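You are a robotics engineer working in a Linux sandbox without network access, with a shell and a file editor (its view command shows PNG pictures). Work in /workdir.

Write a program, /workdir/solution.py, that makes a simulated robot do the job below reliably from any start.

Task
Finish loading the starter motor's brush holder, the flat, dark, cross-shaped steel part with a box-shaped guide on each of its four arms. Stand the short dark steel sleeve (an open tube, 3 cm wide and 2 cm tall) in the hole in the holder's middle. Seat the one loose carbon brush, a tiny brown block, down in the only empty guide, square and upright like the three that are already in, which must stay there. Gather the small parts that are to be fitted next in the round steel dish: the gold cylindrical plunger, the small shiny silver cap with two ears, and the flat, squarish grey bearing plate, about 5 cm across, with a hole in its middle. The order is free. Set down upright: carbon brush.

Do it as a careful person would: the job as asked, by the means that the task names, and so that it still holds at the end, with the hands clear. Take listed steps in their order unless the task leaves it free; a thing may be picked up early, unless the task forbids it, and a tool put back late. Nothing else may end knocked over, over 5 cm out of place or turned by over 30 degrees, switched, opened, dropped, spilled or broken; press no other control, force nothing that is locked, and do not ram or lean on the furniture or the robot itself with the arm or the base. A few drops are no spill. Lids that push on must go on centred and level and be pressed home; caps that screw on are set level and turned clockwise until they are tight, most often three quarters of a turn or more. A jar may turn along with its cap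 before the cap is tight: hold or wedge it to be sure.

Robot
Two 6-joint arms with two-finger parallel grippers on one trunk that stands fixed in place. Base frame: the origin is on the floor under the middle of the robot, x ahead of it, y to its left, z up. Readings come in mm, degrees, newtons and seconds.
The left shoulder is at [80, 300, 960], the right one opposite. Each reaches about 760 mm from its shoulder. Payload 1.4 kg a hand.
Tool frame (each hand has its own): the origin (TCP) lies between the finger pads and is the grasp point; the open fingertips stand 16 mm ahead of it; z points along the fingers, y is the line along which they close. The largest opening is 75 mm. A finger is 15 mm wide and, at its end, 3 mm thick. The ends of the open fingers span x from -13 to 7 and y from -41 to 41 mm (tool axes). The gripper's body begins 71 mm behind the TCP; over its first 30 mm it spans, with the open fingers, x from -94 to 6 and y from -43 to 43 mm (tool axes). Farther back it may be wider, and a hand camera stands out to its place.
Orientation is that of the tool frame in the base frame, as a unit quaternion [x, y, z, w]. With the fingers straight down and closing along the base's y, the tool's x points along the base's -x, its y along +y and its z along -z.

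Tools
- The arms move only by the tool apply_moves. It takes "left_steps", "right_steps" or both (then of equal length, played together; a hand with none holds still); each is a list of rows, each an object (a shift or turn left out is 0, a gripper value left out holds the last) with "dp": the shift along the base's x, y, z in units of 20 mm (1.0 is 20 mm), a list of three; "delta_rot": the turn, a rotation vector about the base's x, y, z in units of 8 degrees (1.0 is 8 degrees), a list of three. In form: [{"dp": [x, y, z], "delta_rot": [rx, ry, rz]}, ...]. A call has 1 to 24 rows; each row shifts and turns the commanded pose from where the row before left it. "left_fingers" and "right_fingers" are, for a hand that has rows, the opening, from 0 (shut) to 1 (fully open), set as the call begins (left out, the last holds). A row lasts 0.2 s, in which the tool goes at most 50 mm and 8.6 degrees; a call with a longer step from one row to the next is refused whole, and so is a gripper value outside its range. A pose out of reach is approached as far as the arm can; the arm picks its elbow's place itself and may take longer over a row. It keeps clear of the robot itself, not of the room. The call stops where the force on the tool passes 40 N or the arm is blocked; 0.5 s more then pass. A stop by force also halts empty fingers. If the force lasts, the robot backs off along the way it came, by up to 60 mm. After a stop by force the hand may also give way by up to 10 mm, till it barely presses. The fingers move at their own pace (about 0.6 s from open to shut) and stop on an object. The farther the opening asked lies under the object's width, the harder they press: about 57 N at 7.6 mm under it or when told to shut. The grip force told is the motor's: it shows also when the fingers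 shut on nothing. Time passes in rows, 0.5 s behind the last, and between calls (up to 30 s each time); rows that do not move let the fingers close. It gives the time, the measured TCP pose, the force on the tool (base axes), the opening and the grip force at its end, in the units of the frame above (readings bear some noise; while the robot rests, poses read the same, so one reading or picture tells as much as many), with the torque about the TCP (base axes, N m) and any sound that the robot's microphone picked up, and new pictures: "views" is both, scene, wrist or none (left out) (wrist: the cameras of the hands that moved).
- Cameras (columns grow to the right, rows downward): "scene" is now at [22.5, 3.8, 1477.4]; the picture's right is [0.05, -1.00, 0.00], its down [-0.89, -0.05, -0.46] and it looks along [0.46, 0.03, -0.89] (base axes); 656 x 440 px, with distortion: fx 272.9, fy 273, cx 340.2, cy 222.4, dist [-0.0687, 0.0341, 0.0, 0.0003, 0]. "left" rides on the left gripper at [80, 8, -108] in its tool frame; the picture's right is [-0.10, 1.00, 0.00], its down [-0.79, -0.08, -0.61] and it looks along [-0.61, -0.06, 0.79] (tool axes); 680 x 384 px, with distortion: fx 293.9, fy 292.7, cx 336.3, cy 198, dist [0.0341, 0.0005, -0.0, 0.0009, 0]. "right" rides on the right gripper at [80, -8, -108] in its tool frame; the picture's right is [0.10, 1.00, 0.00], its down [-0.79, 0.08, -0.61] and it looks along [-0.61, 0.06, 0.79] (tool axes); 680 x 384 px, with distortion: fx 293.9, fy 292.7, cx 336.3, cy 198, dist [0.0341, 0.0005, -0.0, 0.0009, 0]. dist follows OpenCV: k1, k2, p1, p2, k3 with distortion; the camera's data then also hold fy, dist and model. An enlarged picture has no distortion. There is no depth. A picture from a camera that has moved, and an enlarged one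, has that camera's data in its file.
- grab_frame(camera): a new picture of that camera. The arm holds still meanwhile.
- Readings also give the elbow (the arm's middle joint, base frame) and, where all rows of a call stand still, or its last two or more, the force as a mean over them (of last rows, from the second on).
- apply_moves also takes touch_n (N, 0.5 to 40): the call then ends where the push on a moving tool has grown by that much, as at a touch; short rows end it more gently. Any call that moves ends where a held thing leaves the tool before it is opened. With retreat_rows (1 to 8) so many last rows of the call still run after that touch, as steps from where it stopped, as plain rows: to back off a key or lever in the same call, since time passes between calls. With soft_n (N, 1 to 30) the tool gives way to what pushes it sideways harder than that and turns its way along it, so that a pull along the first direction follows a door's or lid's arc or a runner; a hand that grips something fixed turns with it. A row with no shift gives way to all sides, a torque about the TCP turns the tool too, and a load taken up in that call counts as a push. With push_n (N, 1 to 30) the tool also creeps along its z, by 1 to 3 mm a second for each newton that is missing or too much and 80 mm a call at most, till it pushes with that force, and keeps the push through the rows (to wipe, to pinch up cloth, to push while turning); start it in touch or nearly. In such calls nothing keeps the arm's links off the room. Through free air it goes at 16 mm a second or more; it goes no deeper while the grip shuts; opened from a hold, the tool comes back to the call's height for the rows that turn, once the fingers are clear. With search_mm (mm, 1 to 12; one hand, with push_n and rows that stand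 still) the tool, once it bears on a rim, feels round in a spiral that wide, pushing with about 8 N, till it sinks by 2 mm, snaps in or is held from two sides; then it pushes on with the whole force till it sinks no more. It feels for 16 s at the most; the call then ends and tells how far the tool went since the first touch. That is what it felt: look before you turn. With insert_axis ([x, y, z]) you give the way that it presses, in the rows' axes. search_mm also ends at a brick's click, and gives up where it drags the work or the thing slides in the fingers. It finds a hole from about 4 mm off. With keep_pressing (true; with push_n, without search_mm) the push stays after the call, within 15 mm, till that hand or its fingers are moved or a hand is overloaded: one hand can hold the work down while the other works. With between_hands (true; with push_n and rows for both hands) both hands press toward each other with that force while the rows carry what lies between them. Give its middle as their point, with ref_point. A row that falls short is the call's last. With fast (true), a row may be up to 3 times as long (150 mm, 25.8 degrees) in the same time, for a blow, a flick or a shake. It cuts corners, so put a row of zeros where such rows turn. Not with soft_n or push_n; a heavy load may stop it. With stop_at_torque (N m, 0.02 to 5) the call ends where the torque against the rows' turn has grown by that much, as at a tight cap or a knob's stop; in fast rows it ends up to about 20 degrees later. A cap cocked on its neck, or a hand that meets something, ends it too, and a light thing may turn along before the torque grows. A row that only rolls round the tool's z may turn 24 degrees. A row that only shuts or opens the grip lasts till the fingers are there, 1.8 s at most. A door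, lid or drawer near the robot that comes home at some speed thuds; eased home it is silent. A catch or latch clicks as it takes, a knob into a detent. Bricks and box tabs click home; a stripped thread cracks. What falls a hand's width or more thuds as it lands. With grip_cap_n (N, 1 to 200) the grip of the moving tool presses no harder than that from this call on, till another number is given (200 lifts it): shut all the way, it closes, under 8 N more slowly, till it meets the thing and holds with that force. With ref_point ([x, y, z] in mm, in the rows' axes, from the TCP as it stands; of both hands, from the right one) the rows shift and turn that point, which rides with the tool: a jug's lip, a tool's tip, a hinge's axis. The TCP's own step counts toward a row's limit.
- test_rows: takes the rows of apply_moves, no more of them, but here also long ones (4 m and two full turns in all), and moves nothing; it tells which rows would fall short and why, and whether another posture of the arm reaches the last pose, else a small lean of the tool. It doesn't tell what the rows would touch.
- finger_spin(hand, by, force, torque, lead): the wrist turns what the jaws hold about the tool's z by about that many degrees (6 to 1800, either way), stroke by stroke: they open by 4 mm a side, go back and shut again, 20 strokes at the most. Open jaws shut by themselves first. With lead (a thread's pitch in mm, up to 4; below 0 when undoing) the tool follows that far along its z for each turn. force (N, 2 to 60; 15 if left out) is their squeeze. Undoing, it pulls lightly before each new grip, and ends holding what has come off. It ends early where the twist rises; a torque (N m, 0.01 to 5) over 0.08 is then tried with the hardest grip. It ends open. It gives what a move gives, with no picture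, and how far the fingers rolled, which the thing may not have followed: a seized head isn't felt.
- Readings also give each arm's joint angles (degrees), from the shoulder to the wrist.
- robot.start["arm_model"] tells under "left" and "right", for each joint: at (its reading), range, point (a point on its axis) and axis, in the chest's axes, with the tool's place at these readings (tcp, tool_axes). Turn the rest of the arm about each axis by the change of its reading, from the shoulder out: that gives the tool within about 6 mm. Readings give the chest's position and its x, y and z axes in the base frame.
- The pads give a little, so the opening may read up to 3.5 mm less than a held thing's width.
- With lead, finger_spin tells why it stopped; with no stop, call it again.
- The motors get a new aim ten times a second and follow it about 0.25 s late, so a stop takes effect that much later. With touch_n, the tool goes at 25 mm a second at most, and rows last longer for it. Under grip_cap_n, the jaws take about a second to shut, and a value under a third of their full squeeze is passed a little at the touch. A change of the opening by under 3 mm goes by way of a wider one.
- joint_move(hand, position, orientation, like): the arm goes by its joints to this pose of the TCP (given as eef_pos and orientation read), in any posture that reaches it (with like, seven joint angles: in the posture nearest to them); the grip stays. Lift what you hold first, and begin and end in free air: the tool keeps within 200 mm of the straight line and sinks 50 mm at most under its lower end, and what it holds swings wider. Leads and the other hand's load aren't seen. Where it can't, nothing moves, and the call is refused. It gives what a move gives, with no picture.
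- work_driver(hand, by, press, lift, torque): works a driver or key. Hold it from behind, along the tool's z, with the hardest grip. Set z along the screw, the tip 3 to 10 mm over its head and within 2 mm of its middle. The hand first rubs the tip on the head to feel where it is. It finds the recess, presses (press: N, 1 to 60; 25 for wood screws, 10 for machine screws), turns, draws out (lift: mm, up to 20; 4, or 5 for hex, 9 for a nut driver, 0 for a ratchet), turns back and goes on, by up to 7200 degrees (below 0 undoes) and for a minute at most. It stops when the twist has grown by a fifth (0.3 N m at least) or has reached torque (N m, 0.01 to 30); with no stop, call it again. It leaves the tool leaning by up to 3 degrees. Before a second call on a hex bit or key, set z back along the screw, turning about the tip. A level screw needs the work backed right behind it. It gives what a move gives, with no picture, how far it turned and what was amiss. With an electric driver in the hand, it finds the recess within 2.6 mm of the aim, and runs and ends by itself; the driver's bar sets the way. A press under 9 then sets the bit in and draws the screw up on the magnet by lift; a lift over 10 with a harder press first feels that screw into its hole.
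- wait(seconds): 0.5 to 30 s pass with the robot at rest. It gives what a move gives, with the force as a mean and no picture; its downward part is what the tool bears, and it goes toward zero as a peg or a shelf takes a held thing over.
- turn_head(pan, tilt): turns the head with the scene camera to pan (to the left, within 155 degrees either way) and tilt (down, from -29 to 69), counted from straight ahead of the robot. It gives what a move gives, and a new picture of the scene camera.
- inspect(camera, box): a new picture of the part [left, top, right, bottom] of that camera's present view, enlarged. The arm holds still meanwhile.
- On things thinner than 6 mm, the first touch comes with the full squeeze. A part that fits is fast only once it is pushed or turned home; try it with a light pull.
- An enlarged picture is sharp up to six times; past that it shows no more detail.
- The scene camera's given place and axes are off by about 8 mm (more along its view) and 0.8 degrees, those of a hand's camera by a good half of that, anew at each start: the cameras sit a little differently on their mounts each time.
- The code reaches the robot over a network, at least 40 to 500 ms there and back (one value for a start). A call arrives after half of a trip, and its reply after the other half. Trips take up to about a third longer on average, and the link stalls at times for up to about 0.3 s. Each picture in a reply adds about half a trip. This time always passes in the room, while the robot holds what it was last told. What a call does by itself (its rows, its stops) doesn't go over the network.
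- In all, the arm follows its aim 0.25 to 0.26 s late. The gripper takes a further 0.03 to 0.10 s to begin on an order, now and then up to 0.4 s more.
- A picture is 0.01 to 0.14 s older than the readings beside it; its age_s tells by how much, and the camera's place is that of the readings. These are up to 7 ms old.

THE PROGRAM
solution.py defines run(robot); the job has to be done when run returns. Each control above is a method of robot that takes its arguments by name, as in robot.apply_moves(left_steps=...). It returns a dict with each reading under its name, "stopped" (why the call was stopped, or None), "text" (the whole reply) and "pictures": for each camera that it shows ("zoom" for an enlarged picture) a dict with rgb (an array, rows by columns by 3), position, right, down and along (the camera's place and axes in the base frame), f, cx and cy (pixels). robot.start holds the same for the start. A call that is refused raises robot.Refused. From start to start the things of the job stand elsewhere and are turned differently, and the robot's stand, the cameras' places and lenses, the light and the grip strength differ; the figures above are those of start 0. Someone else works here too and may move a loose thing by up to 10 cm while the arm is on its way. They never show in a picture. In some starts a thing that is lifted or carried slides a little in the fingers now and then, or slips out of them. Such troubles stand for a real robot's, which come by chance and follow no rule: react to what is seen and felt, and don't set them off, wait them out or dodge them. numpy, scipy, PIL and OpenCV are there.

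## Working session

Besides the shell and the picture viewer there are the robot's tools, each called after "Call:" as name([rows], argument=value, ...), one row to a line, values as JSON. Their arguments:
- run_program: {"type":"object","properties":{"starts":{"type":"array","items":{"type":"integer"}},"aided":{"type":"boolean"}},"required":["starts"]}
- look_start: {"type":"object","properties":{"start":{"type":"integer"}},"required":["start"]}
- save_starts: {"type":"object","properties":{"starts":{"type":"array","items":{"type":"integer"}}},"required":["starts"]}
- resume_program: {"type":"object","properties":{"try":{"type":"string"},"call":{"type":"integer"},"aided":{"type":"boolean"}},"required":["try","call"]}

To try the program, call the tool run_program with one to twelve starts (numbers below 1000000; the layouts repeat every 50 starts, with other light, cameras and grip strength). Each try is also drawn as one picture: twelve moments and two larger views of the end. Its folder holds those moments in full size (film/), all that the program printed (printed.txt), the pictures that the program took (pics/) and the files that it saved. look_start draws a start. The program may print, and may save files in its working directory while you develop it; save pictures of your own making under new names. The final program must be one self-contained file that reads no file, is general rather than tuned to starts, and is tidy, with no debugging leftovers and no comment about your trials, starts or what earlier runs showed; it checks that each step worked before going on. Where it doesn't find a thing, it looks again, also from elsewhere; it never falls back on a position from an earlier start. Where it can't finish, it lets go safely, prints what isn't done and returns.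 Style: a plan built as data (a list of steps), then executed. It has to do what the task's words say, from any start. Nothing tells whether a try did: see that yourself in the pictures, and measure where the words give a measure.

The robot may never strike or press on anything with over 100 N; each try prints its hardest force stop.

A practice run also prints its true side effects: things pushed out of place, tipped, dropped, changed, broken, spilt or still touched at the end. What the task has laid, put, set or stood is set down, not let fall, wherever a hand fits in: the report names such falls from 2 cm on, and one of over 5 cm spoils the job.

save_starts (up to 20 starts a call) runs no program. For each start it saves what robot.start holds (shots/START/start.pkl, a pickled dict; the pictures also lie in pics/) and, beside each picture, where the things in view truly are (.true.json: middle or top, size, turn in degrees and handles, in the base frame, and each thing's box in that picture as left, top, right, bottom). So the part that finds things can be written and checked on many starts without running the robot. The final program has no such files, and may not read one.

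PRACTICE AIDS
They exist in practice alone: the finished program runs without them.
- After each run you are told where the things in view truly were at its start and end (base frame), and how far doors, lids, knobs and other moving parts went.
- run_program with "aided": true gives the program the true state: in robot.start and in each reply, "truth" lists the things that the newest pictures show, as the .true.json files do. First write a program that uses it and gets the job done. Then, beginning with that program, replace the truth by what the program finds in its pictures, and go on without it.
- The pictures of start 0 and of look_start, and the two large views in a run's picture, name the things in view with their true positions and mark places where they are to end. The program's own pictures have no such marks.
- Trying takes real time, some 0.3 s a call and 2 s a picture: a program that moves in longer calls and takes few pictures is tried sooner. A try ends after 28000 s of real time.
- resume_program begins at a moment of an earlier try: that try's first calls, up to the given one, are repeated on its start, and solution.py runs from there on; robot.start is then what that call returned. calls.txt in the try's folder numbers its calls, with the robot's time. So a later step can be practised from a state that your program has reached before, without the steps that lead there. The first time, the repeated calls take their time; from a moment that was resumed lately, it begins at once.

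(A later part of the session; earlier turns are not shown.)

```bash
cd /workdir; cat src/45_map.py src/50_chain.py src/52_hand.py src/60_arm.py
```

```text
# ---------------------------------------------------------------- the bench's own pattern as a map

class BenchMap:
    """A top view of the bench's mottling, by which a hand camera finds its true pose."""
    CORNER, SHAPE, PATCH = np.array([200, -620]), (580, 1240), 16

    def __init__(self, views):
        total, self.cover = np.zeros(self.SHAPE + (2,), np.float32), np.zeros(self.SHAPE, np.float32)
        for view in views:
            pattern, known = self.pattern(view, np.ones(view.size[::-1], np.uint8))
            total += pattern
            self.cover += known
        self.image = total / np.maximum(self.cover, 1)[..., None]

    def pattern(self, view, mask):
        """Local contrast in brightness and hue, seen from above, and where it is known."""
        known = cv2.erode(view.top_view(mask, self.CORNER, self.SHAPE), np.ones((3, 3))).astype(np.float32)
        top = view.top_view(cv2.GaussianBlur(view.log, (0, 0), 0.7), self.CORNER, self.SHAPE)
        top = np.dstack([top.mean(2), 2 * (top[..., 0] - top[..., 2])]) * known[..., None]
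        fine, wide = (cv2.GaussianBlur(top, (0, 0), s) / (cv2.GaussianBlur(known, (0, 0), s)[..., None] + 1e-4)
                      for s in (1.5, 6))
        return np.tanh((fine - wide) / 0.06) * known[..., None], known

    def matches(self, view, mask, reach):
        """Bench points, and the pixels at which the view shows them."""
        pattern, known = self.pattern(view, mask)
        half, edge = self.PATCH, self.PATCH + reach
        whole = cv2.erode(known * np.minimum(self.cover, 1), np.ones((2 * half + 1,) * 2))
        spots = np.argwhere(whole[edge:-edge:10, edge:-edge:10] > 0) * 10 + edge
        to_picture = view.plane_map(self.CORNER, BENCH_Z, 1.0)
        points, pixels = [], []
        for i, j in spots[np.linspace(0, len(spots) - 1, min(len(spots), 300)).astype(int)]:
            match = cv2.matchTemplate(self.image[i - edge:i + edge + 1, j - edge:j + edge + 1],
                                      pattern[i - half:i + half + 1, j - half:j + half + 1], cv2.TM_CCORR_NORMED)
            _, best, _, (b, a) = cv2.minMaxLoc(match)
            if best > 0.4 and 0 < a < 2 * reach and 0 < b < 2 * reach:
                fine = [0.5 * (lo - hi) / min(lo - 2 * best + hi, -1e-6)
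                        for lo, hi in (match[a - 1:a + 2:2, b], match[a, b - 1:b + 2:2])]
                points.append([*(self.CORNER + (i + a - reach, j + b - reach) + fine), BENCH_Z])
                u = to_picture @ (j, i, 1)
                pixels.append(u[:2] / u[2])
        return np.array(points), np.array(pixels)

    def locate(self, view, mask, pivot, covariance):
        """How to nudge the view about the pivot onto the pattern, and the information (inverse covariance) in that.

        covariance tells how far off the view may be. None if the pattern isn't found."""
        start, step, prior = view.T, np.zeros(6), np.linalg.inv(covariance)
        lever = np.sqrt(np.trace(covariance[:3, :3])) + 3 * np.sqrt(np.trace(covariance[3:, 3:]))
        for reach in (int(np.clip(2 * lever, 7, 36)), 4):
            points, pixels = self.matches(view, mask, reach)
            if len(points) < 15:
                break
            points, pixels = np.repeat(points, 2, 0), pixels.ravel()
            normals = np.tile(np.eye(2), (len(points) // 2, 1))
            tolerance = np.array([0.45 * view.scale(p) for p in points]) + 0.15
            for attempt in range(4):
                rates = -pixel_rates(view, points, normals, pivot + step[:3]) / tolerance[:, None]
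                miss = (pixels - view.project(points[::2]).ravel()) / tolerance + rates @ step
                if attempt == 0 and reach > 4:
                    step = consensus(rates, miss, prior)
                weight = np.repeat((1 + ((miss - rates @ step) ** 2).reshape(-1, 2).sum(1) / 2) ** -2, 2)
                information = rates.T * weight @ rates / 3
                evidence = rates.T * weight @ miss / 3
                step = np.linalg.solve(information + prior, evidence)
                view.T = nudged(pose(pivot), step) @ pose(-pivot) @ start
        view.T = start
        if len(points) < 30 or weight.sum() < max(30, 0.2 * len(weight)) or step @ prior @ step > 40:
            return None
        self.stats = weight.sum() / 2, len(weight) / 2, step @ prior @ step  #dbg
        return np.linalg.solve(information + 1e-6 * prior, evidence), information


def consensus(rates, miss, prior):
    """The step that explains most of the matches (pairs of rows), from those that a few of them suggest."""
    rng = np.random.default_rng(0)
    best, most = np.zeros(6), 0.0
    for _ in range(150):
        rows = (2 * rng.integers(len(miss) // 2, size=(3, 1)) + [0, 1]).ravel()
        for _ in range(2):
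            step = np.linalg.solve(rates[rows].T @ rates[rows] + prior, rates[rows].T @ miss[rows])
            agree = ((miss - rates @ step) ** 2).reshape(-1, 2).sum(1) < 9
            rows = np.repeat(agree, 2)
        merit = agree.sum() - 0.3 * step @ prior @ step
        if merit > most:
            best, most = step, merit
    return best


# ---------------------------------------------------------------- an arm's geometry

class Chain:
    """An arm's six joints, and an estimate of how its true pose differs from the motors' readings."""
    JOINTS = [0, 1, 3, 4, 5, 6]
    LEAST_ELBOW = 18.0      # an arm near its full stretch follows its commands badly

    def __init__(self, start, side):
        model = start["arm_model"][side]
        chest = pose(start["chest position"], np.array(start["chest axes"]).T)
        self.at, self.limits, points, axes = (np.array(model[key], float)[self.JOINTS]
                                              for key in ("at", "range", "point", "axis"))
        self.limits[2, 0] = self.LEAST_ELBOW
        self.points, self.axes = apply(chest, points), unit(axes @ chest[:3, :3].T)
        self.tool = chest @ pose(model["tcp"], Rotation.from_matrix(np.array(model["tool_axes"]).T).as_matrix())
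        square = np.r_[0, self.at[1:4], 90, 0]
        self.at, (self.tool, self.points, self.axes) = square, self.posed(square)
        self.wrist = self.points[5] + self.axes[5] * ((self.points[4] - self.points[5]) @ self.axes[5])
        self.wrist_frame = Rotation.from_matrix(self.axes[3:].T * (1, 1, -1)).as_matrix()
        # The errors: six joint offsets, a shift of the base and a turn of the hand about the TCP.
        self.error = np.zeros(12)
        self.doubt = np.diag(np.array([1, 1, 1, 2.5, 2, 3.5, 12, 10, 4, 0.6, 0.6, 0.6]) ** 2)
        self.last_fixed = None

    def posed(self, q):
        """The tool's pose, and each joint's point and axis, at the joint angles q."""
        T, points, axes = np.eye(4), np.zeros((6, 3)), np.zeros((6, 3))
        for k in range(6):
            points[k], axes[k] = apply(T, self.points[k]), T[:3, :3] @ self.axes[k]
            R = rot(self.axes[k] * (q[k] - self.at[k]))
            T = T @ pose(self.points[k] - R @ self.points[k], R)
        return T @ self.tool, points, axes

    def forward(self, q):
        return self.posed(q)[0]

    def inverse(self, T):
        """Joint angles for the pose, whatever their limits; None if it is out of reach."""
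        move = T @ inv(self.tool)
        out = apply(move, self.wrist) - self.points[0]
        turn = heading(out) - heading(self.wrist - self.points[0])
        M = self.wrist_frame.T @ rot((0, 0, -turn)) @ move[:3, :3] @ self.wrist_frame
        pitch, swing, roll = np.arctan2(-M[1, 2], M[2, 2]), np.arcsin(M[0, 2]), np.arctan2(M[0, 1], M[0, 0])
        shoulder, elbow, fore, wrist = (np.vstack([self.points[1:4], self.wrist]) - self.points[0]) @ (1j, 0, 1)
        target = rot((0, 0, -turn)) @ out @ (1j, 0, 1)
        upper, lower, span = elbow - shoulder, fore - elbow, target - shoulder - (wrist - fore) * np.exp(1j * pitch)
        cosine = (abs(span) ** 2 - abs(upper) ** 2 - abs(lower) ** 2) / (2 * abs(upper * lower))
        if abs(cosine) > 1:
            return None
        bend = np.arccos(cosine) - np.angle(lower / upper)
        lift = np.angle(span / (upper + lower * np.exp(1j * bend)))
        return self.at + np.r_[turn * np.sign(self.axes[0, 2]), np.degrees([lift, bend, pitch - lift - bend, swing, roll])]

    def true_pose(self, q):
        return shifted(self.forward(q + self.error[:6]), self.error[6:9]) @ pose(R=rot(self.error[9:]))

    def solve(self, T):
        """The readings at which the tool truly stands at T; None if it is out of reach."""
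        q = self.inverse(shifted(T, -self.error[6:9]) @ pose(R=rot(-self.error[9:])))
        return None if q is None else q - self.error[:6]

    def room(self, q):
        """Degrees to the nearest joint limit."""
        return -90.0 if q is None else float(np.minimum(q - self.limits[:, 0], self.limits[:, 1] - q).min())

    def strain(self, tool):
        """Grows as the joints near their limits on coming down to that pose; infinite if the arm doesn't get there."""
        q = self.solve(tool) if apart(tool[:3, 3], self.points[0]) < 700 else None
        if self.room(q) < 3:
            return np.inf
        room = min(self.room(q), self.room(self.solve(shifted(tool, 55 * UP))))
        return np.inf if room < 3 else 2 * np.exp(-room / 6) + np.exp((46 - q[2]) / 7)

    def spread(self, q):
        """The true pose's nudge per unit of each error, and the errors' covariance on coming to q."""
        T, points, axes = self.posed(q + self.error[:6])
        rates = np.vstack([np.radians(np.cross(axes, T[:3, 3] - points)).T, axes.T])
        moved = 0.0 if self.last_fixed is None else np.linalg.norm((q - self.last_fixed)[:5]) / 30
        drift = np.r_[np.full(6, 0.1), np.full(3, 0.4), np.full(3, 0.06)] ** 2 * (0.3 + moved)
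        return np.c_[rates, np.eye(6, 3), np.vstack([np.zeros((3, 3)), T[:3, :3]])], self.doubt + np.diag(drift)

    def covariance(self, q):
        rates, doubt = self.spread(q)
        return rates @ doubt @ rates.T

    def learn(self, q, T, information):
        """Takes in that the tool truly stood at T, with that inverse covariance, at the readings q."""
        before = self.error.copy()
        for _ in range(3):
            rates, doubt = self.spread(q)
            gain = doubt @ rates.T @ np.linalg.solve(information @ rates @ doubt @ rates.T + np.eye(6), information)
            self.error = before + gain @ (gap(T, self.true_pose(q)) + rates @ (self.error - before))
        self.doubt, self.last_fixed = doubt - gain @ rates @ doubt, q

# ---------------------------------------------------------------- the hand, and what it must keep clear of

TIP_CORNERS = np.array([(-5.7, 0, 17.7), (7.3, 0, 17.7)])


def tool_turn(closing, lean):
    """The tool's axes when the fingers close level along that heading and lean away from the camera."""
    return rot((0, 0, closing - 90)) @ rot((0, -lean, 0)) @ np.diag([-1.0, 1, -1])


def pinching(point, closing, lean):
    """The tool's pose with the lowest part of the pads at the point."""
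    R = tool_turn(closing, lean)
    middle = R @ (np.clip(1 + 0.19 * lean, -5.7, 7.3), 0, 17.7)
    return pose(np.asarray(point) - [*middle[:2], (TIP_CORNERS @ R[2]).min()], R)


def finger_shape(opening):
    """The fingers' outlines, in the tool frame."""
    shape = Shape(0.8)
    for s in (-1, 1):
        def at(*corners):
            return [(x, s * (opening / 2 + y), z) for x, y, z in corners]

        for _ in range(3):
            shape.path(at((7, 0.2, 16), (7, 2.6, 16)))
        shape.path(at((7, 3.27, 14), (7, 7.75, -10.8), (7, 13.55, -25)))
        shape.path(at((7, -0.1, 15), (7, 1.36, -20)))
        if opening > 25:
            shape.path(at((6, -0.1, 16), (-4, -0.1, 16), (-26.5, 0.2, -10)))
    return shape


def finger_solids(opening):
    shape = Shape(1.0)
    for s in (-1, 1):
        shape.solid([(x, s * (opening / 2 + y), z) for z, back, thick in ((16, -4, 3), (-45, -57, 18))
                     for x in (back, 7) for y in (0, thick)])
    return shape


def hand_points(opening):
    """Points on the outside of a hand, in the tool frame; away from the tips they stand out by a safe distance."""
    levels = ((17.7, -5.7, 7.3, 3), (9, -13, 7.3, 4.5), (2, -19, 8, 6), (-10, -30, 9, 10), (-25, -50, 12, 18),
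              (-45, -76, 14, 32), (-62, -102, 14, 34), (-100, -102, 14, 34))
    fingers = [(x, s * (opening / 2 + y), z) for z, back, front, thick in levels
               for x in np.linspace(back, front, 4) for y in (0, thick) for s in (-1, 1)]
    camera = [(x, y, z) for x, z in ((68, -112), (92, -98), (108, -118)) for y in (-22, -8, 8, 22)]
    return np.array(fingers + camera)


class Terrain:
    """Heights above the bench of what stands on it, widened by a margin (mm); beyond clear_to stand other things."""
    CORNER, CELL, SHAPE = np.array([0, -700]), 2.0, (500, 700)

    def __init__(self, places, clear_to, margin):
        self.heights = np.zeros(self.SHAPE, np.uint8)
        for kind, T in places.items():
            layer, points = np.zeros_like(self.heights), apply(T, kind.bulk)
            top = kind.height if kind in BASES else points[:, 2].max() - BENCH_Z
            cv2.fillConvexPoly(layer, cv2.convexHull(self.cells(points)), round(top))
            if kind is DISH:
                self.disc(layer, T, 63, DISH_FLOOR_Z)
            self.raise_to(layer)
        size = 2 * round(margin / self.CELL) + 1
        self.heights = cv2.dilate(self.heights, cv2.getStructuringElement(cv2.MORPH_ELLIPSE, (size, size)))
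        self.heights[int(clear_to / self.CELL):] = 110

    def disc(self, layer, T, radius, height):
        return cv2.circle(layer, self.cells(T[None, :3, 3])[0].tolist(), round(radius / self.CELL), round(height), -1)

    def raise_to(self, heights):
        self.heights = np.maximum(self.heights, heights)

    def allow_for(self, kind, T, shift):
        """Makes room for a thing that may stand up to shift mm from T."""
        self.raise_to(self.disc(np.zeros_like(self.heights), T, kind.radius + shift, kind.height))

    def cells(self, points):
        """Columns and rows."""
        cells = np.round((points[:, :2] - self.CORNER) / self.CELL)
        return np.clip(cells, 0, np.array(self.SHAPE) - 1).astype(np.int32)[:, ::-1]

    def clearance(self, points):
        column, row = self.cells(points).T
        return float((points[:, 2] - BENCH_Z - self.heights[row, column]).min())

# ---------------------------------------------------------------- moving an arm

class Setback(Exception):
    """Something has gone wrong that a fresh start of the step may mend."""


class DeadEnd(Setback):
    """The step can't be done as things now stand."""


class Arm:
    PLAY = np.array([0.25, 0.8, 0.55, 0.3, 0.3, 0.3])       # degrees by which friction holds each joint back
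    RUN_UP = 24.0                                           # mm over which a landing gets its joints sliding

    def __init__(self, robot, side):
        self.robot, self.side = robot, side
        self.chain, self.camera = Chain(robot.start, side), Camera(robot, side)
        self._read(robot.start)
        self.aim = self.q       # where the joints would come to rest without friction
        self.told_mount = self.mount = inv(self.chain.forward(self.q)) @ self.camera.first.told
        self.home = pose((250, 480 if side == "left" else -480, 1000), tool_turn(90, 10))
        self.calibrated = False

    def _read(self, reply):
        self._note(pose(reply[self.side + "_eef_pos"], Rotation.from_quat(reply[self.side + "_orientation"]).as_matrix()))
        self.width = reply[self.side + "_gripper_width"]

    def _note(self, reading):
        self.q = self.chain.inverse(reading)

    @property
    def pose(self):
        return self.chain.true_pose(self.q)

    def _call(self, steps, **options):
        rows = [{"dp": (step[:3] / 20).tolist(), "delta_rot": (step[3:] / 8).tolist()} for step in steps]
        try:
            reply = self.robot.apply_moves(**{self.side + "_steps": rows}, views="none", **options)
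        except self.robot.Refused as refusal:
            raise Setback(f"a move was refused: {refusal}") from refusal
        self._read(reply)
        if reply["stopped"]:
            self.aim = self.q
            raise Setback(reply["stopped"])

    def rest(self):
        self._call(np.zeros((6, 6)))

    def set_fingers(self, opening, force=200):
        self._call(np.zeros((6, 6)), grip_cap_n=force, **{self.side + "_fingers": float(np.clip(opening / 75, 0, 1))})

    def go(self, path, heed=1.0):
        """Leads the joints through the path, each commanded ahead by its play, and leaves them slack at its end.

        heed is the share of the miss at the end that later moves make up for."""
        if not len(path):
            return
        aims, passed, way = [self.aim], self.q, np.zeros(6)
        for q in path:
            moves = np.abs(q - passed) > 0.03
            way, passed = np.where(moves, np.sign(q - passed), way), np.where(moves, q, passed)
            aims.append(np.where(way == 0, self.aim, q + way * self.PLAY))
        aims += [aims[-1] - way * self.PLAY] * 2
        poses, steps = [self.chain.forward(q) for q in aims], []
        for step in map(gap, poses[1:], poses):
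            parts = int(max(np.linalg.norm(step[:3]) / 48, np.linalg.norm(step[3:]) / 8.4)) + 1
            steps += [step / parts] * parts
        for end in range((len(steps) - 1) % 24 + 1, len(steps) + 1, 24):
            self._call(steps[max(end - 24, 0):end])
        note("  follow", self.side[0], len(steps), "miss", (self.q - path[-1]) * np.where(way, 1, np.nan), way.astype(int), gap(self.chain.forward(self.q), self.chain.forward(path[-1]))[:3], quiet=True)  #dbg
        self.aim = aims[-1] + heed * (self.q - path[-1]) * np.abs(way)

    def angles(self, T):
        """Joint angles for the pose, kept within what the joints can do."""
        q = self.chain.solve(T)
        if q is None or q[2] < 10:
            raise Setback("a place is out of reach")
        return np.clip(q, self.chain.limits[:, 0] + 2, self.chain.limits[:, 1] - 2)

    def paced(self, way, pace):
        """A path through the joint angles of way, at most pace mm a row, that starts and ends gently."""
        poses = [self.chain.forward(q) for q in way]
        steps = np.array([gap(b, a) for a, b in zip(poses, poses[1:])])
        along = np.r_[0, np.cumsum(np.maximum(np.linalg.norm(steps[:, :3], axis=1), 4.5 * np.linalg.norm(steps[:, 3:], axis=1)))]
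        if along[-1] < 1:
            return []
        marks = [0.0]
        while marks[-1] < along[-1] / 2:
            marks.append(marks[-1] + min(pace, 3 + 0.7 * marks[-1]))
        marks = np.array(marks) * along[-1] / 2 / marks[-1]
        marks = np.r_[marks[1:], along[-1] - marks[-2::-1]]
        return list(np.array([np.interp(marks, along, column) for column in np.transpose(way)]).T)

    def upward(self, by):
        """A path straight up."""
        here = self.pose
        way = [self.angles(shifted(here, z * UP)) for z in np.linspace(0, by, 2 + int(by / 15))[1:]]
        return self.paced([self.q] + way, 20) if by > 1 else []

    def rise(self, by):
        self.go(self.upward(by))

    def travel(self, goal, terrain, points, headroom):
        """Takes the tool to the goal or above it, with the points (tool frame) headroom mm over the terrain."""
        here, start, end = self.pose, self.q, self.angles(goal)
        length = max(np.linalg.norm(goal[:3, 3] - here[:3, 3]), 2.5 * np.abs(end - start).max(), 1.0)
        shares = np.linspace(0, 1, 3 + int(length / 10))
        swung = [self.chain.true_pose(start + share * (end - start)) for share in shares]
        direct = [nudged(here, share * gap(goal, here)) for share in shares]
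        for straight, level in ((1, 1), (0.5, 1), (1, 0), (0.7, 0), (0.35, 0), (0, 0)):
            poses = [nudged(T, gap(D, T) * (straight, straight, 1, level, level, level)) for T, D in zip(swung, direct)]
            lifts = np.array([max(headroom - terrain.clearance(apply(T, points)), 0) for T in poses])
            lifts = (lifts - 0.6 * length * np.abs(shares - shares[:, None])).max(1)
            poses = [shifted(T, lift * UP) for T, lift in zip(poses, lifts)]
            way = [self.chain.solve(T) for T in poses]
            if all(q is not None and q[2] > min(start[2], end[2], 48) - 6 for q in way):
                if not level or (min(map(self.chain.room, way)) > 0 and np.abs(np.diff(way, axis=0)).max() < 12):
                    break
        self.go(self.upward(lifts[0]) + self.paced([self.angles(T) for T in poses], 30))

    def land(self, goal, heed=1.0):
        """Comes straight down on the goal, always in the same way, so that friction leaves the same miss."""
        height = max(self.pose[2, 3] - goal[2, 3], self.RUN_UP)
        path = self.upward(goal[2, 3] + height - self.pose[2, 3])
        descent = np.array([self.angles(shifted(goal, z * UP)) for z in np.arange(0, height + 2, 4)[::-1]])
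        idle = np.abs(descent[-6] - descent[-1]) < 0.4
        descent[:, idle] = descent[-1, idle]
        path += self.paced([path[-1] if path else self.q, descent[0] - 0.7 * idle], 15)
        self.go(path + [descent[0] - 0.35 * idle, *descent, descent[-1], descent[-1]], heed)

    def press_down(self, goal):
        """Goes on down to the goal from where a landing has left it, without a run-up."""
        depth = self.pose[2, 3] - goal[2, 3]
        if depth > 2.5:
            path = [self.angles(shifted(goal, z * UP)) for z in np.linspace(depth, 0, 2 + int(depth / 3))[1:]]
            self.go(path + path[-1:] * 2, 0)

    def settle_on(self, goal, hover, press, near, tries):
        """Lands on the goal, or press mm below it, till the miss is near enough (mm across, mm up or down).

        Landings in free air, hover mm higher, teach it the friction's share. Tells whether it got there."""
        for attempt in range(1, tries + 1):
            heed = max(1 / attempt, 0.35)
            if press or attempt == 1:
                self.land(shifted(goal, hover * UP), heed)
            self.land(shifted(goal, -press * UP), 0 if press else min(heed, 0.5))
            miss = gap(self.pose, goal)
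            note("  settle miss", miss)  #dbg
            if np.hypot(*miss[:2]) < near[0] and -press - near[1] < miss[2] < near[1]:
                return True
        return False

    def _placed(self, view):
        self._note(view.told @ inv(self.told_mount))
        view.T = self.pose @ self.mount
        return view

    def frame(self):
        return self._placed(self.camera.frame())

    def close_up(self, centre, span):
        return self._placed(self.camera.zoom(self.pose @ self.mount, centre, span))

    def fingers(self):
        """The fingers, as something that hides other things."""
        return finger_solids(self.width), self.pose

    def find_fingertips(self):
        """Corrects the camera's place on the hand from where it sees the fingers. Tells how well they fitted."""
        tips, T = np.array([7.0, 0, 10]), np.eye(4)
        ray = unit(tips - self.told_mount[:3, 3])
        across = unit(np.cross(ray, (0, 1, 0)))
        axes = np.array([across, np.cross(ray, across), ray]).T
        sideways = [(a, b, 0) for a in range(-12, 13, 3) for b in range(-12, 13, 3)]
        lengthwise = [(0, 0, c) for c in range(-21, 22, 3)]
        scores = []
        for opening, span, offsets, slack in ((22, 38, sideways, (6, 6, 0.5)), (75, 66, lengthwise, (1, 1, 6))):
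            self.set_fingers(opening)
            view, shape = self.camera.zoom(self.told_mount, apply(T, tips), span), finger_shape(self.width)
            view.T = self.told_mount = inv(self.chain.forward(self.q)) @ view.told
            fit = max((fit_shape(view, shape, shifted(T, axes @ offset), slack + (0.01,) * 3, (2, 1.4, 1, 0.7, 0.5), axes=axes)
                       for offset in offsets), key=lambda fit: fit.score)
            show(view, "fingers", (shape, fit.T))  #dbg
            T = fit.T
            axes[:, 2] = unit(apply(T, tips) - view.eye)
            scores.append(fit.score)
        self.mount = inv(T) @ self.told_mount
        note("fingertips", self.side, T[:3, 3], np.array(scores))  #dbg
        return min(scores)
```

```bash
cd /workdir; cat src/70_shop.py src/75_route.py
```

```text
# ---------------------------------------------------------------- what is known of the bench

class Workshop:
    """The arms, the head, and where the things stand."""
    TILES = [(x, y) for x, row in ((390, (-375, -125, 125, 375)), (590, (-400, -133, 133, 400))) for y in row]
    SEEN, SURE = 0.25, 0.4      # scores of a fit that bear out a thing where it is expected, and anywhere

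    def __init__(self, robot):
        self.robot = robot
        self.arms = [Arm(robot, side) for side in ("left", "right")]
        self.head, self.head_pose, self.head_error = Camera(robot, "scene"), None, np.eye(4)
        self.map, self.clear_to = None, 0.0
        self.ground = []        # points of the bench where things have stood or a hand has seen it bare
        self.places = {}        # the pose of each thing when it was last seen
        self.inside = {}        # the base that a thing lies in
        self.missing = {}       # for each thing that may be anywhere, the spot to look at first
        self.stale = True       # whether the whole bench has to be looked over anew

    def known(self, without=None):
        return {kind: T for kind, T in self.places.items() if kind is not without and kind not in self.missing}

    def terrain(self, margin, without=None):
        return Terrain(self.known(without), self.clear_to or 1000, margin)

    def base_at(self, kind, point):
        """The base that a thing of that kind lies in or on, if its middle is over the point."""
        bases = [base for base in BASES if base in self.known() and KINDS.index(base) < KINDS.index(kind)]
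        return next((base for base in bases if apart(point, self.places[base][:3, 3]) < 0.85 * base.radius), None)

    def floor_at(self, kind, point):
        """The point, at the height at which the thing would rest there."""
        rises = {None: 0, DISH: DISH_FLOOR_Z, HOLDER: {BRUSH: GUIDE_FLOOR_Z, SLEEVE: 0}.get(kind, RIM_Z)}
        return np.array([*point[:2], BENCH_Z + rises[self.base_at(kind, point)]])

    def put(self, kind, T):
        """Notes where the thing is; what lies in it has moved with it."""
        for other, base in self.inside.items():
            if base is kind:
                self.places[other] = T @ inv(self.places[kind]) @ self.places[other]
        self.places[kind], self.inside[kind] = T, self.base_at(kind, kind.middle(T))
        self.missing.pop(kind, None)
        self.ground.append(T[:2, 3])
        self.clear_to = max(self.clear_to, apply(T, kind.bulk)[:, 0].max() + 25)

    def lose(self, kind):
        self.missing[kind], self.inside[kind] = kind.middle(self.places[kind]), None

    def move_empty(self, arm, goal):
        """Takes an empty hand to the goal or above it, high enough to pass the dish wherever that may be."""
        terrain = self.terrain(20)
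        terrain.raise_to(DISH.height)
        arm.travel(goal, terrain, hand_points(arm.width), 14 if self.places else 80)

    def park(self, but=None):
        """Takes the arms out of the way, and out of the head's view of the bench."""
        for arm in self.arms:
            if arm is not but and np.linalg.norm(gap(arm.pose, arm.home)) > 40:
                self.move_empty(arm, arm.home)

    def make_sure_of(self, *kinds):
        if self.stale:
            self.survey()
        for kind in kinds:
            if kind in self.missing:
                self.find(kind)

    # ---- with the head

    def head_view(self, centre, span=280):
        view = self.head.zoom(self.head_pose @ self.head_error, [*centre[:2], BENCH_Z], span)
        view.T = view.told @ self.head_error
        return view

    def survey(self):
        """Looks over the whole bench for all the things; the first time, it also maps the bench."""
        self.park()
        if self.map is None:
            self.head_pose = View(self.robot.turn_head(pan=0, tilt=55)["pictures"]["scene"]).told
        views = [self.head_view(centre) for centre in self.TILES]
        windows = [(view, np.array([x + dx, y + dy, BENCH_Z])) for view, (x, y) in zip(views, self.TILES)
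                   for dx, dy in product((-50, 50), (-65, 65))]
        if self.map is None:
            self.level_head(windows)
            for view in views:
                view.T = view.told @ self.head_error
            self.map = BenchMap(views)
        for kind in KINDS:
            self.spot(kind, windows)
        self.stale = False

    def level_head(self, windows):
        """Corrects the head camera's height and tilt by the holder, which is flat and of known size."""
        fit, _ = recognise(HOLDER, windows, 70, count=2)
        if fit.score > self.SEEN:
            view = self.head_view(fit.p, 200)
            fit = fit_shape(view, HOLDER.shape, fit.T, (20, 20, 15, 1, 1, 5), (1.5, 1, 1, 1, 0.7, 0.7, 0.7, 0.7))
            righting = pose(view.eye, rot(np.degrees(np.cross(fit.T[:3, 2], UP)))) @ pose(-view.eye)
            righting[2, 3] += BENCH_Z - apply(righting, fit.p)[2]
            self.head_error = inv(view.told) @ righting @ view.T
            note("head", fit.score, gap(view.told @ self.head_error, view.told))  #dbg

    def vacant(self, kind, T, base):
        """Whether the thing can lie at T, in that base or on the bare bench, without being one of the larger things."""
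        middle = kind.middle(T)
        taken = [(other, at) for other, at in self.known(without=base).items() if KINDS.index(other) < KINDS.index(kind)]
        if kind is BRUSH:
            taken += [(BRUSH, self.places[HOLDER] @ spin(a) @ GUIDE) for a in (90, 180, 270)]
        return self.base_at(kind, middle) is base and not any(other.covers(at, middle) for other, at in taken)

    def facing(self, kind):
        return heading(kind.footing(self.places[kind])[:3, 0]) if kind in self.places else 0.0

    def spot(self, kind, windows):
        """Looks for the thing on the bare bench in the head's pictures; where they leave a doubt, it is missing."""
        fit, view = recognise(kind, windows, 70, self.facing(kind), count=4 if kind is BRUSH else 2,
                              allowed=lambda T: self.vacant(kind, T, None))
        note("spot", kind.name, round(fit.score, 2), fit.p, round(fit.yaw), lie_no(kind, fit.T), versus(self, kind, fit.T))  #dbg
        stored = self.inside.get(kind) is not None
        as_before = kind in self.places and apart(fit.p, self.places[kind][:3, 3]) < 15
        credible = fit.score > self.SEEN and kind not in self.missing if as_before else fit.score > self.SURE
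        if credible and not stored:
            self.put(kind, self.oriented(kind, view, fit.T))
        elif credible or not stored:
            self.places.setdefault(kind, fit.T if fit.score else on_bench(*self.TILES[1]))
            self.lose(kind)
            if fit.score > self.SEEN:
                self.missing[kind] = fit.p

    def oriented(self, kind, view, T):
        """The pose with the holder's x toward its empty guide, or a dish's x away from the nearer arm."""
        if kind is HOLDER and self.inside.get(BRUSH) is not HOLDER:
            return min((T @ spin(a) for a in (0, 90, 180, 270)),
                       key=lambda T: max(BRUSH.tint(view, T @ GUIDE @ spin(a)) for a in (0, 90, 180, 270)))
        if kind is DISH and DISH not in self.inside.values():
            return on_bench(*T[:2, 3], heading(min((T[:3, 3] - arm.chain.points[0] for arm in self.arms), key=np.linalg.norm)))
        return T

    # ---- with a hand's camera

    def ready(self, arm):
        """Clears the bench for this arm. The first time, it finds the camera's place on the hand and the arm's errors."""
        self.park(but=arm)
        if not arm.calibrated:
            x, side = np.clip(self.places[HOLDER][0, 3] - 90, 370, 490), np.sign(arm.home[1, 3])
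            for y, closing in ((330, 90), (170, 90 + 40 * side)):
                self.move_empty(arm, pose((x, y * side, BENCH_Z + 85), tool_turn(closing, 0)))
                arm.calibrated = arm.calibrated or arm.find_fingertips() > 0.35
                self.take_bearings(arm)
            self.ground.append(arm.pose[:2, 3])

    def take_bearings(self, arm):
        """Learns where the hand truly is from the bench's pattern."""
        view = arm.frame()
        mask = np.zeros(view.size[::-1], np.uint8)
        mask[6:-6, 8:-8] = 1
        hand = hand_points(arm.width)
        covered = [apply(arm.pose, hand[hand[:, 0] < 20])]
        covered += [apply(T, kind.bulk * (1.1, 1.1, 1)) for kind, T in self.places.items()]
        for points in covered:
            points = points[apply(inv(view.T), points)[:, 2] > 10]
            if len(points) > 2:
                cv2.fillConvexPoly(mask, cv2.convexHull(np.clip(view.project(points), -5e3, 5e3).astype(np.int32)), 0)
        T = arm.pose
        found = self.map.locate(view, mask, T[:3, 3], arm.chain.covariance(arm.q))
        if found is not None:
            arm.chain.learn(arm.q, nudged(T, found[0]), found[1])
        note("  bearings", arm.side[0], *((gap(arm.pose, T), np.round(self.map.stats)) if found else ("FAILED",)))  #dbg

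    def hiding(self, arm, kind):
        """What may hide the thing from that hand's camera."""
        return [arm.fingers()] + [(other.shape, T) for other, T in self.known(without=kind).items()
                                  if apart(T[:3, 3], arm.pose[:3, 3]) < other.radius + 120]

    def close_look(self, arm, kind, T, reach, slack=(1.0, 0.3)):
        """Fits the thing in a close-up, within reach mm of T."""
        view, footing, others = arm.close_up(kind.middle(T), 1.7 * (kind.radius + reach)), kind.footing(T), self.hiding(arm, kind)
        fit, _ = recognise(kind, [(view, footing[:3, 3])], reach, heading(footing[:3, 0]), slack, others)
        note("  sight", kind.name, round(fit.score, 2), round(fit.shown), gap(fit.T, T), lie_no(kind, fit.T), versus(self, kind, fit.T))  #dbg
        show(view, kind.name, (kind.shape, fit.T if fit.score else T, others))  #dbg
        return fit

    def sight(self, arm, kind, reach, slack=(1.0, 0.3)):
        """Finds just where the thing is, within reach mm of where it should be."""
        fit = self.close_look(arm, kind, self.places[kind], reach, slack)
        if fit.score < self.SEEN:
            self.lose(kind)
            raise Setback(f"the {kind.name} is not where it should be")
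        self.put(kind, fit.T)

    def look_down_on(self, spot):
        """Brings the camera of a hand as straight above the spot as may be. Gives that arm, or None."""
        terrain, hand, best = self.terrain(20), hand_points(75), (np.inf, None, None)
        for arm, closing, lean in product(self.arms, range(0, 360, 30), (-30, -10, 10, 30)):
            R = tool_turn(closing, lean)
            ray = rot((0, 10, 0)) @ arm.mount[:3, 2]        # passes over the fingertips
            T = pose(spot - R @ (arm.mount[:3, 3] + 215 * ray), R)
            cost = arm.chain.strain(T) + lean / 30
            if cost < best[0] and terrain.clearance(apply(T, hand)) > 14:
                best = cost, arm, T
        _, arm, T = best
        if arm is not None:
            self.ready(arm)
            arm.set_fingers(75)
            self.move_empty(arm, T)
            self.take_bearings(arm)
        return arm

    def find(self, kind):
        """Searches with the hands' cameras: the likely spots first, then the whole bench."""
        last = kind.middle(self.places[kind])
        spots = [self.missing[kind], last] + [self.places[base][:3, 3] for base in BASES[::-1] if kind not in BASES]
        spots += sorted(product(np.arange(340, self.clear_to, 140), range(-420, 421, 140)), key=lambda p: apart(p, last))
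        searched = []
        for spot in (self.floor_at(kind, p) for p in spots):
            if any(apart(spot, p) < 30 and spot[2] == p[2] for p in searched):
                continue
            searched.append(spot)
            arm = self.look_down_on(spot)
            if arm is None:
                continue
            view = arm.close_up(spot, 150 + 2 * kind.radius)
            windows = [(view, spot + (dx, dy, 0)) for dx, dy in product((-48, 0, 48), repeat=2)]
            fit, _ = recognise(kind, windows, 27, self.facing(kind), (2, 1), self.hiding(arm, kind), 2,
                               lambda T: self.vacant(kind, T, self.base_at(kind, spot)))
            note(" search", kind.name, spot, round(fit.score, 2), fit.p)  #dbg
            show(view, "search " + kind.name, (kind.shape, fit.T))  #dbg
            if fit.score > 0.8 * self.SEEN:
                fit = self.close_look(arm, kind, fit.T, 6)
                if fit.score > (self.SEEN + self.SURE) / 2:
                    self.put(kind, self.oriented(kind, view, fit.T))
                    return
        raise DeadEnd(f"the {kind.name} is not to be found")

# ---------------------------------------------------------------- choosing how to hold a thing and where to put it

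PICK_SPARE, RELEASE_SPARE = 14.0, 7.0       # mm by which the fingers stand open round a thing
LEANS = (-35, -30, -20, -10, 0, 10, 20, 30, 37, 42, 46, 49)


@dataclass
class Grasp:
    arm: Arm
    tool: np.ndarray        # the tool's pose in the thing's frame
    width: float
    cost: float


@dataclass
class Seat:
    """A pose for a thing, in the frame of its base (None for the bench)."""
    base: Kind
    offset: np.ndarray
    cost: float = 0.0

    def place(self, places):
        return self.offset if self.base is None else places[self.base] @ self.offset


def over_rim(tool, holder):
    """The tool's pose, raised till the fingertips stay above the holder's guides."""
    return shifted(tool, max(holder[2, 3] + RIM_Z - apply(tool, TIP_CORNERS)[:, 2].min(), 0) * UP)


class Router:
    """Finds the grasp and the seat that suit the arms best."""

    def __init__(self, shop, kind):
        self.shop, self.kind, self.T = shop, kind, shop.places[kind]
        self.terrain, self.lie = shop.terrain(4, without=kind), kind.lie(self.T)
        self.hand = cache(hand_points)

    def grasps(self, lie, stride=1):
        to_thing = inv(self.kind.resting(lie))
        return [Grasp(arm, to_thing @ pinching(point, closing, lean), width, ((lean - self.kind.lean) / 45) ** 2)
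                for arm in self.shop.arms for point, closing, width in lie.pinches[::stride] for lean in LEANS]

    def strain(self, grasp, tool, spare):
        strain = grasp.arm.chain.strain(tool)
        if strain < np.inf and self.terrain.clearance(apply(tool, self.hand(grasp.width + spare))) < -2.5:
            return np.inf
        return strain

    def picking(self, grasp, T):
        tool = T @ grasp.tool
        cost = self.strain(grasp, tool, PICK_SPARE)
        if cost < np.inf:
            sight_line = np.linspace(self.kind.middle(T), apply(tool, grasp.arm.mount[:3, 3]) + 40 * UP, 12)[2:]
            cost += 1.5 * (self.terrain.clearance(sight_line) < 0)
        return cost

    def placing(self, grasp, seat):
        T = seat.place(self.shop.places)
        tool, cost = T @ grasp.tool, seat.cost
        if seat.base is HOLDER:
            tool = over_rim(tool, self.shop.places[HOLDER])
            along, across = tool[:3, 1] @ self.shop.places[HOLDER][:3, :2]
            # Fingers hold the brush across its guide, where the fit is tight, and the sleeve between the guides.
            cost += 2 * abs(along) if self.kind is BRUSH else 1.5 * (along ** 2 - across ** 2) ** 2
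        return cost + self.strain(grasp, tool, RELEASE_SPARE)

    def best_pair(self, priced, seats, turning=0.6):
        """The least cost, and its grasp and seat, from (cost, grasp) pairs; turning is the cost of a half turn."""
        fees = [turning * (np.linalg.norm(gap(seat.place(self.shop.places), self.T)[3:]) / 180) ** 2 for seat in seats]
        pairs = [(price + fee, grasp, seat) for price, grasp in priced for fee, seat in zip(fees, seats)]
        best = np.inf, None, None
        for price, grasp, seat in sorted(pairs, key=lambda pair: pair[0] + pair[2].cost):
            if price + seat.cost >= best[0] - 0.1:
                break
            cost = price + self.placing(grasp, seat)
            if cost < best[0]:
                best = cost, grasp, seat
        return best

    def route(self, seats, tried):
        """A grasp and one of the seats; or a seat on the bench, if it is better to take the thing anew from there.

        Grasps like the tried ones count as worse."""
        picks = []
        for grasp in self.grasps(self.lie):
            detour = np.linalg.norm(gap(self.T @ grasp.tool, grasp.arm.pose)[3:]) / 100
            alike = [other.arm is grasp.arm and np.linalg.norm(gap(other.tool, grasp.tool)[3:]) < 16 for other in tried]
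            picks.append((grasp.cost + self.picking(grasp, self.T) + 0.3 * min(detour, 1) + 0.4 * sum(alike), grasp))
        picks = sorted((pick for pick in picks if pick[0] < np.inf), key=lambda pick: pick[0])
        if not picks:
            raise DeadEnd(f"no hand gets at the {self.kind.name}")
        best = self.best_pair(picks, seats)
        if best[0] > 2.4:
            best = min(best, self.relay(picks, seats), key=lambda route: route[0])
        if best[0] == np.inf:
            raise DeadEnd(f"no hand gets the {self.kind.name} to its place")
        note("route", self.kind.name, round(best[0], 2), best[1].arm.side, "lean", round(np.degrees(np.arcsin(-(self.T @ best[1].tool)[2, 0]))), "closing", round(heading((self.T @ best[1].tool)[:3, 1])), best[2].base and best[2].base.name, best[2].offset[:3, 3], round(heading(best[2].offset[:3, 0])))  #dbg
        return best[1:]

    def relay(self, picks, seats):
        """The best way to a seat on the bench, with the cost of the way on from there."""
        seconds = self.grasps(self.lie, 6 if len(self.lie.pinches) > 4 else 1)
        seconds = sorted(((self.best_pair([(grasp.cost, grasp)], seats, 0)[0], grasp) for grasp in seconds), key=lambda s: s[0])
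        firsts = [(price - grasp.cost, grasp) for price, grasp in picks[:4] + picks[4::max(len(picks) // 6, 1)]]
        best = np.inf, None, None
        for seat in self.bench_seats(self.kind.resting(self.lie)):
            onward = 1.2 + min(price + self.picking(grasp, seat.offset) for price, grasp in seconds[:5])
            if onward + seat.cost < best[0]:
                cost, grasp, _ = self.best_pair(firsts, [seat])
                if onward + cost < best[0]:
                    best = onward + cost, grasp, seat
        return best

    def bench_seats(self, rest):
        """Free places among the things for this one to rest so, the nearest first."""
        spots, here = np.array(self.shop.ground), self.T[:2, 3]
        hull = ConvexHull(spots, qhull_options="QJ").equations
        terrain = self.shop.terrain(self.kind.radius + 22, without=self.kind)
        for base in set(BASES) & set(self.shop.missing):
            terrain.allow_for(base, self.shop.places[base], 120)
        grid = product(*(np.arange(lo, hi, 35) for lo, hi in zip(spots.min(0), spots.max(0))))
        free = [p for p in grid if (hull @ (*p, 1)).max() < 25 and terrain.clearance(np.array([(*p, BENCH_Z)])) >= 0]
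        return [Seat(None, on_bench(*p, yaw) @ rest, apart(p, here) / 600)
                for p in sorted(free, key=lambda p: apart(p, here)) for yaw in range(0, 360, 30)]
```

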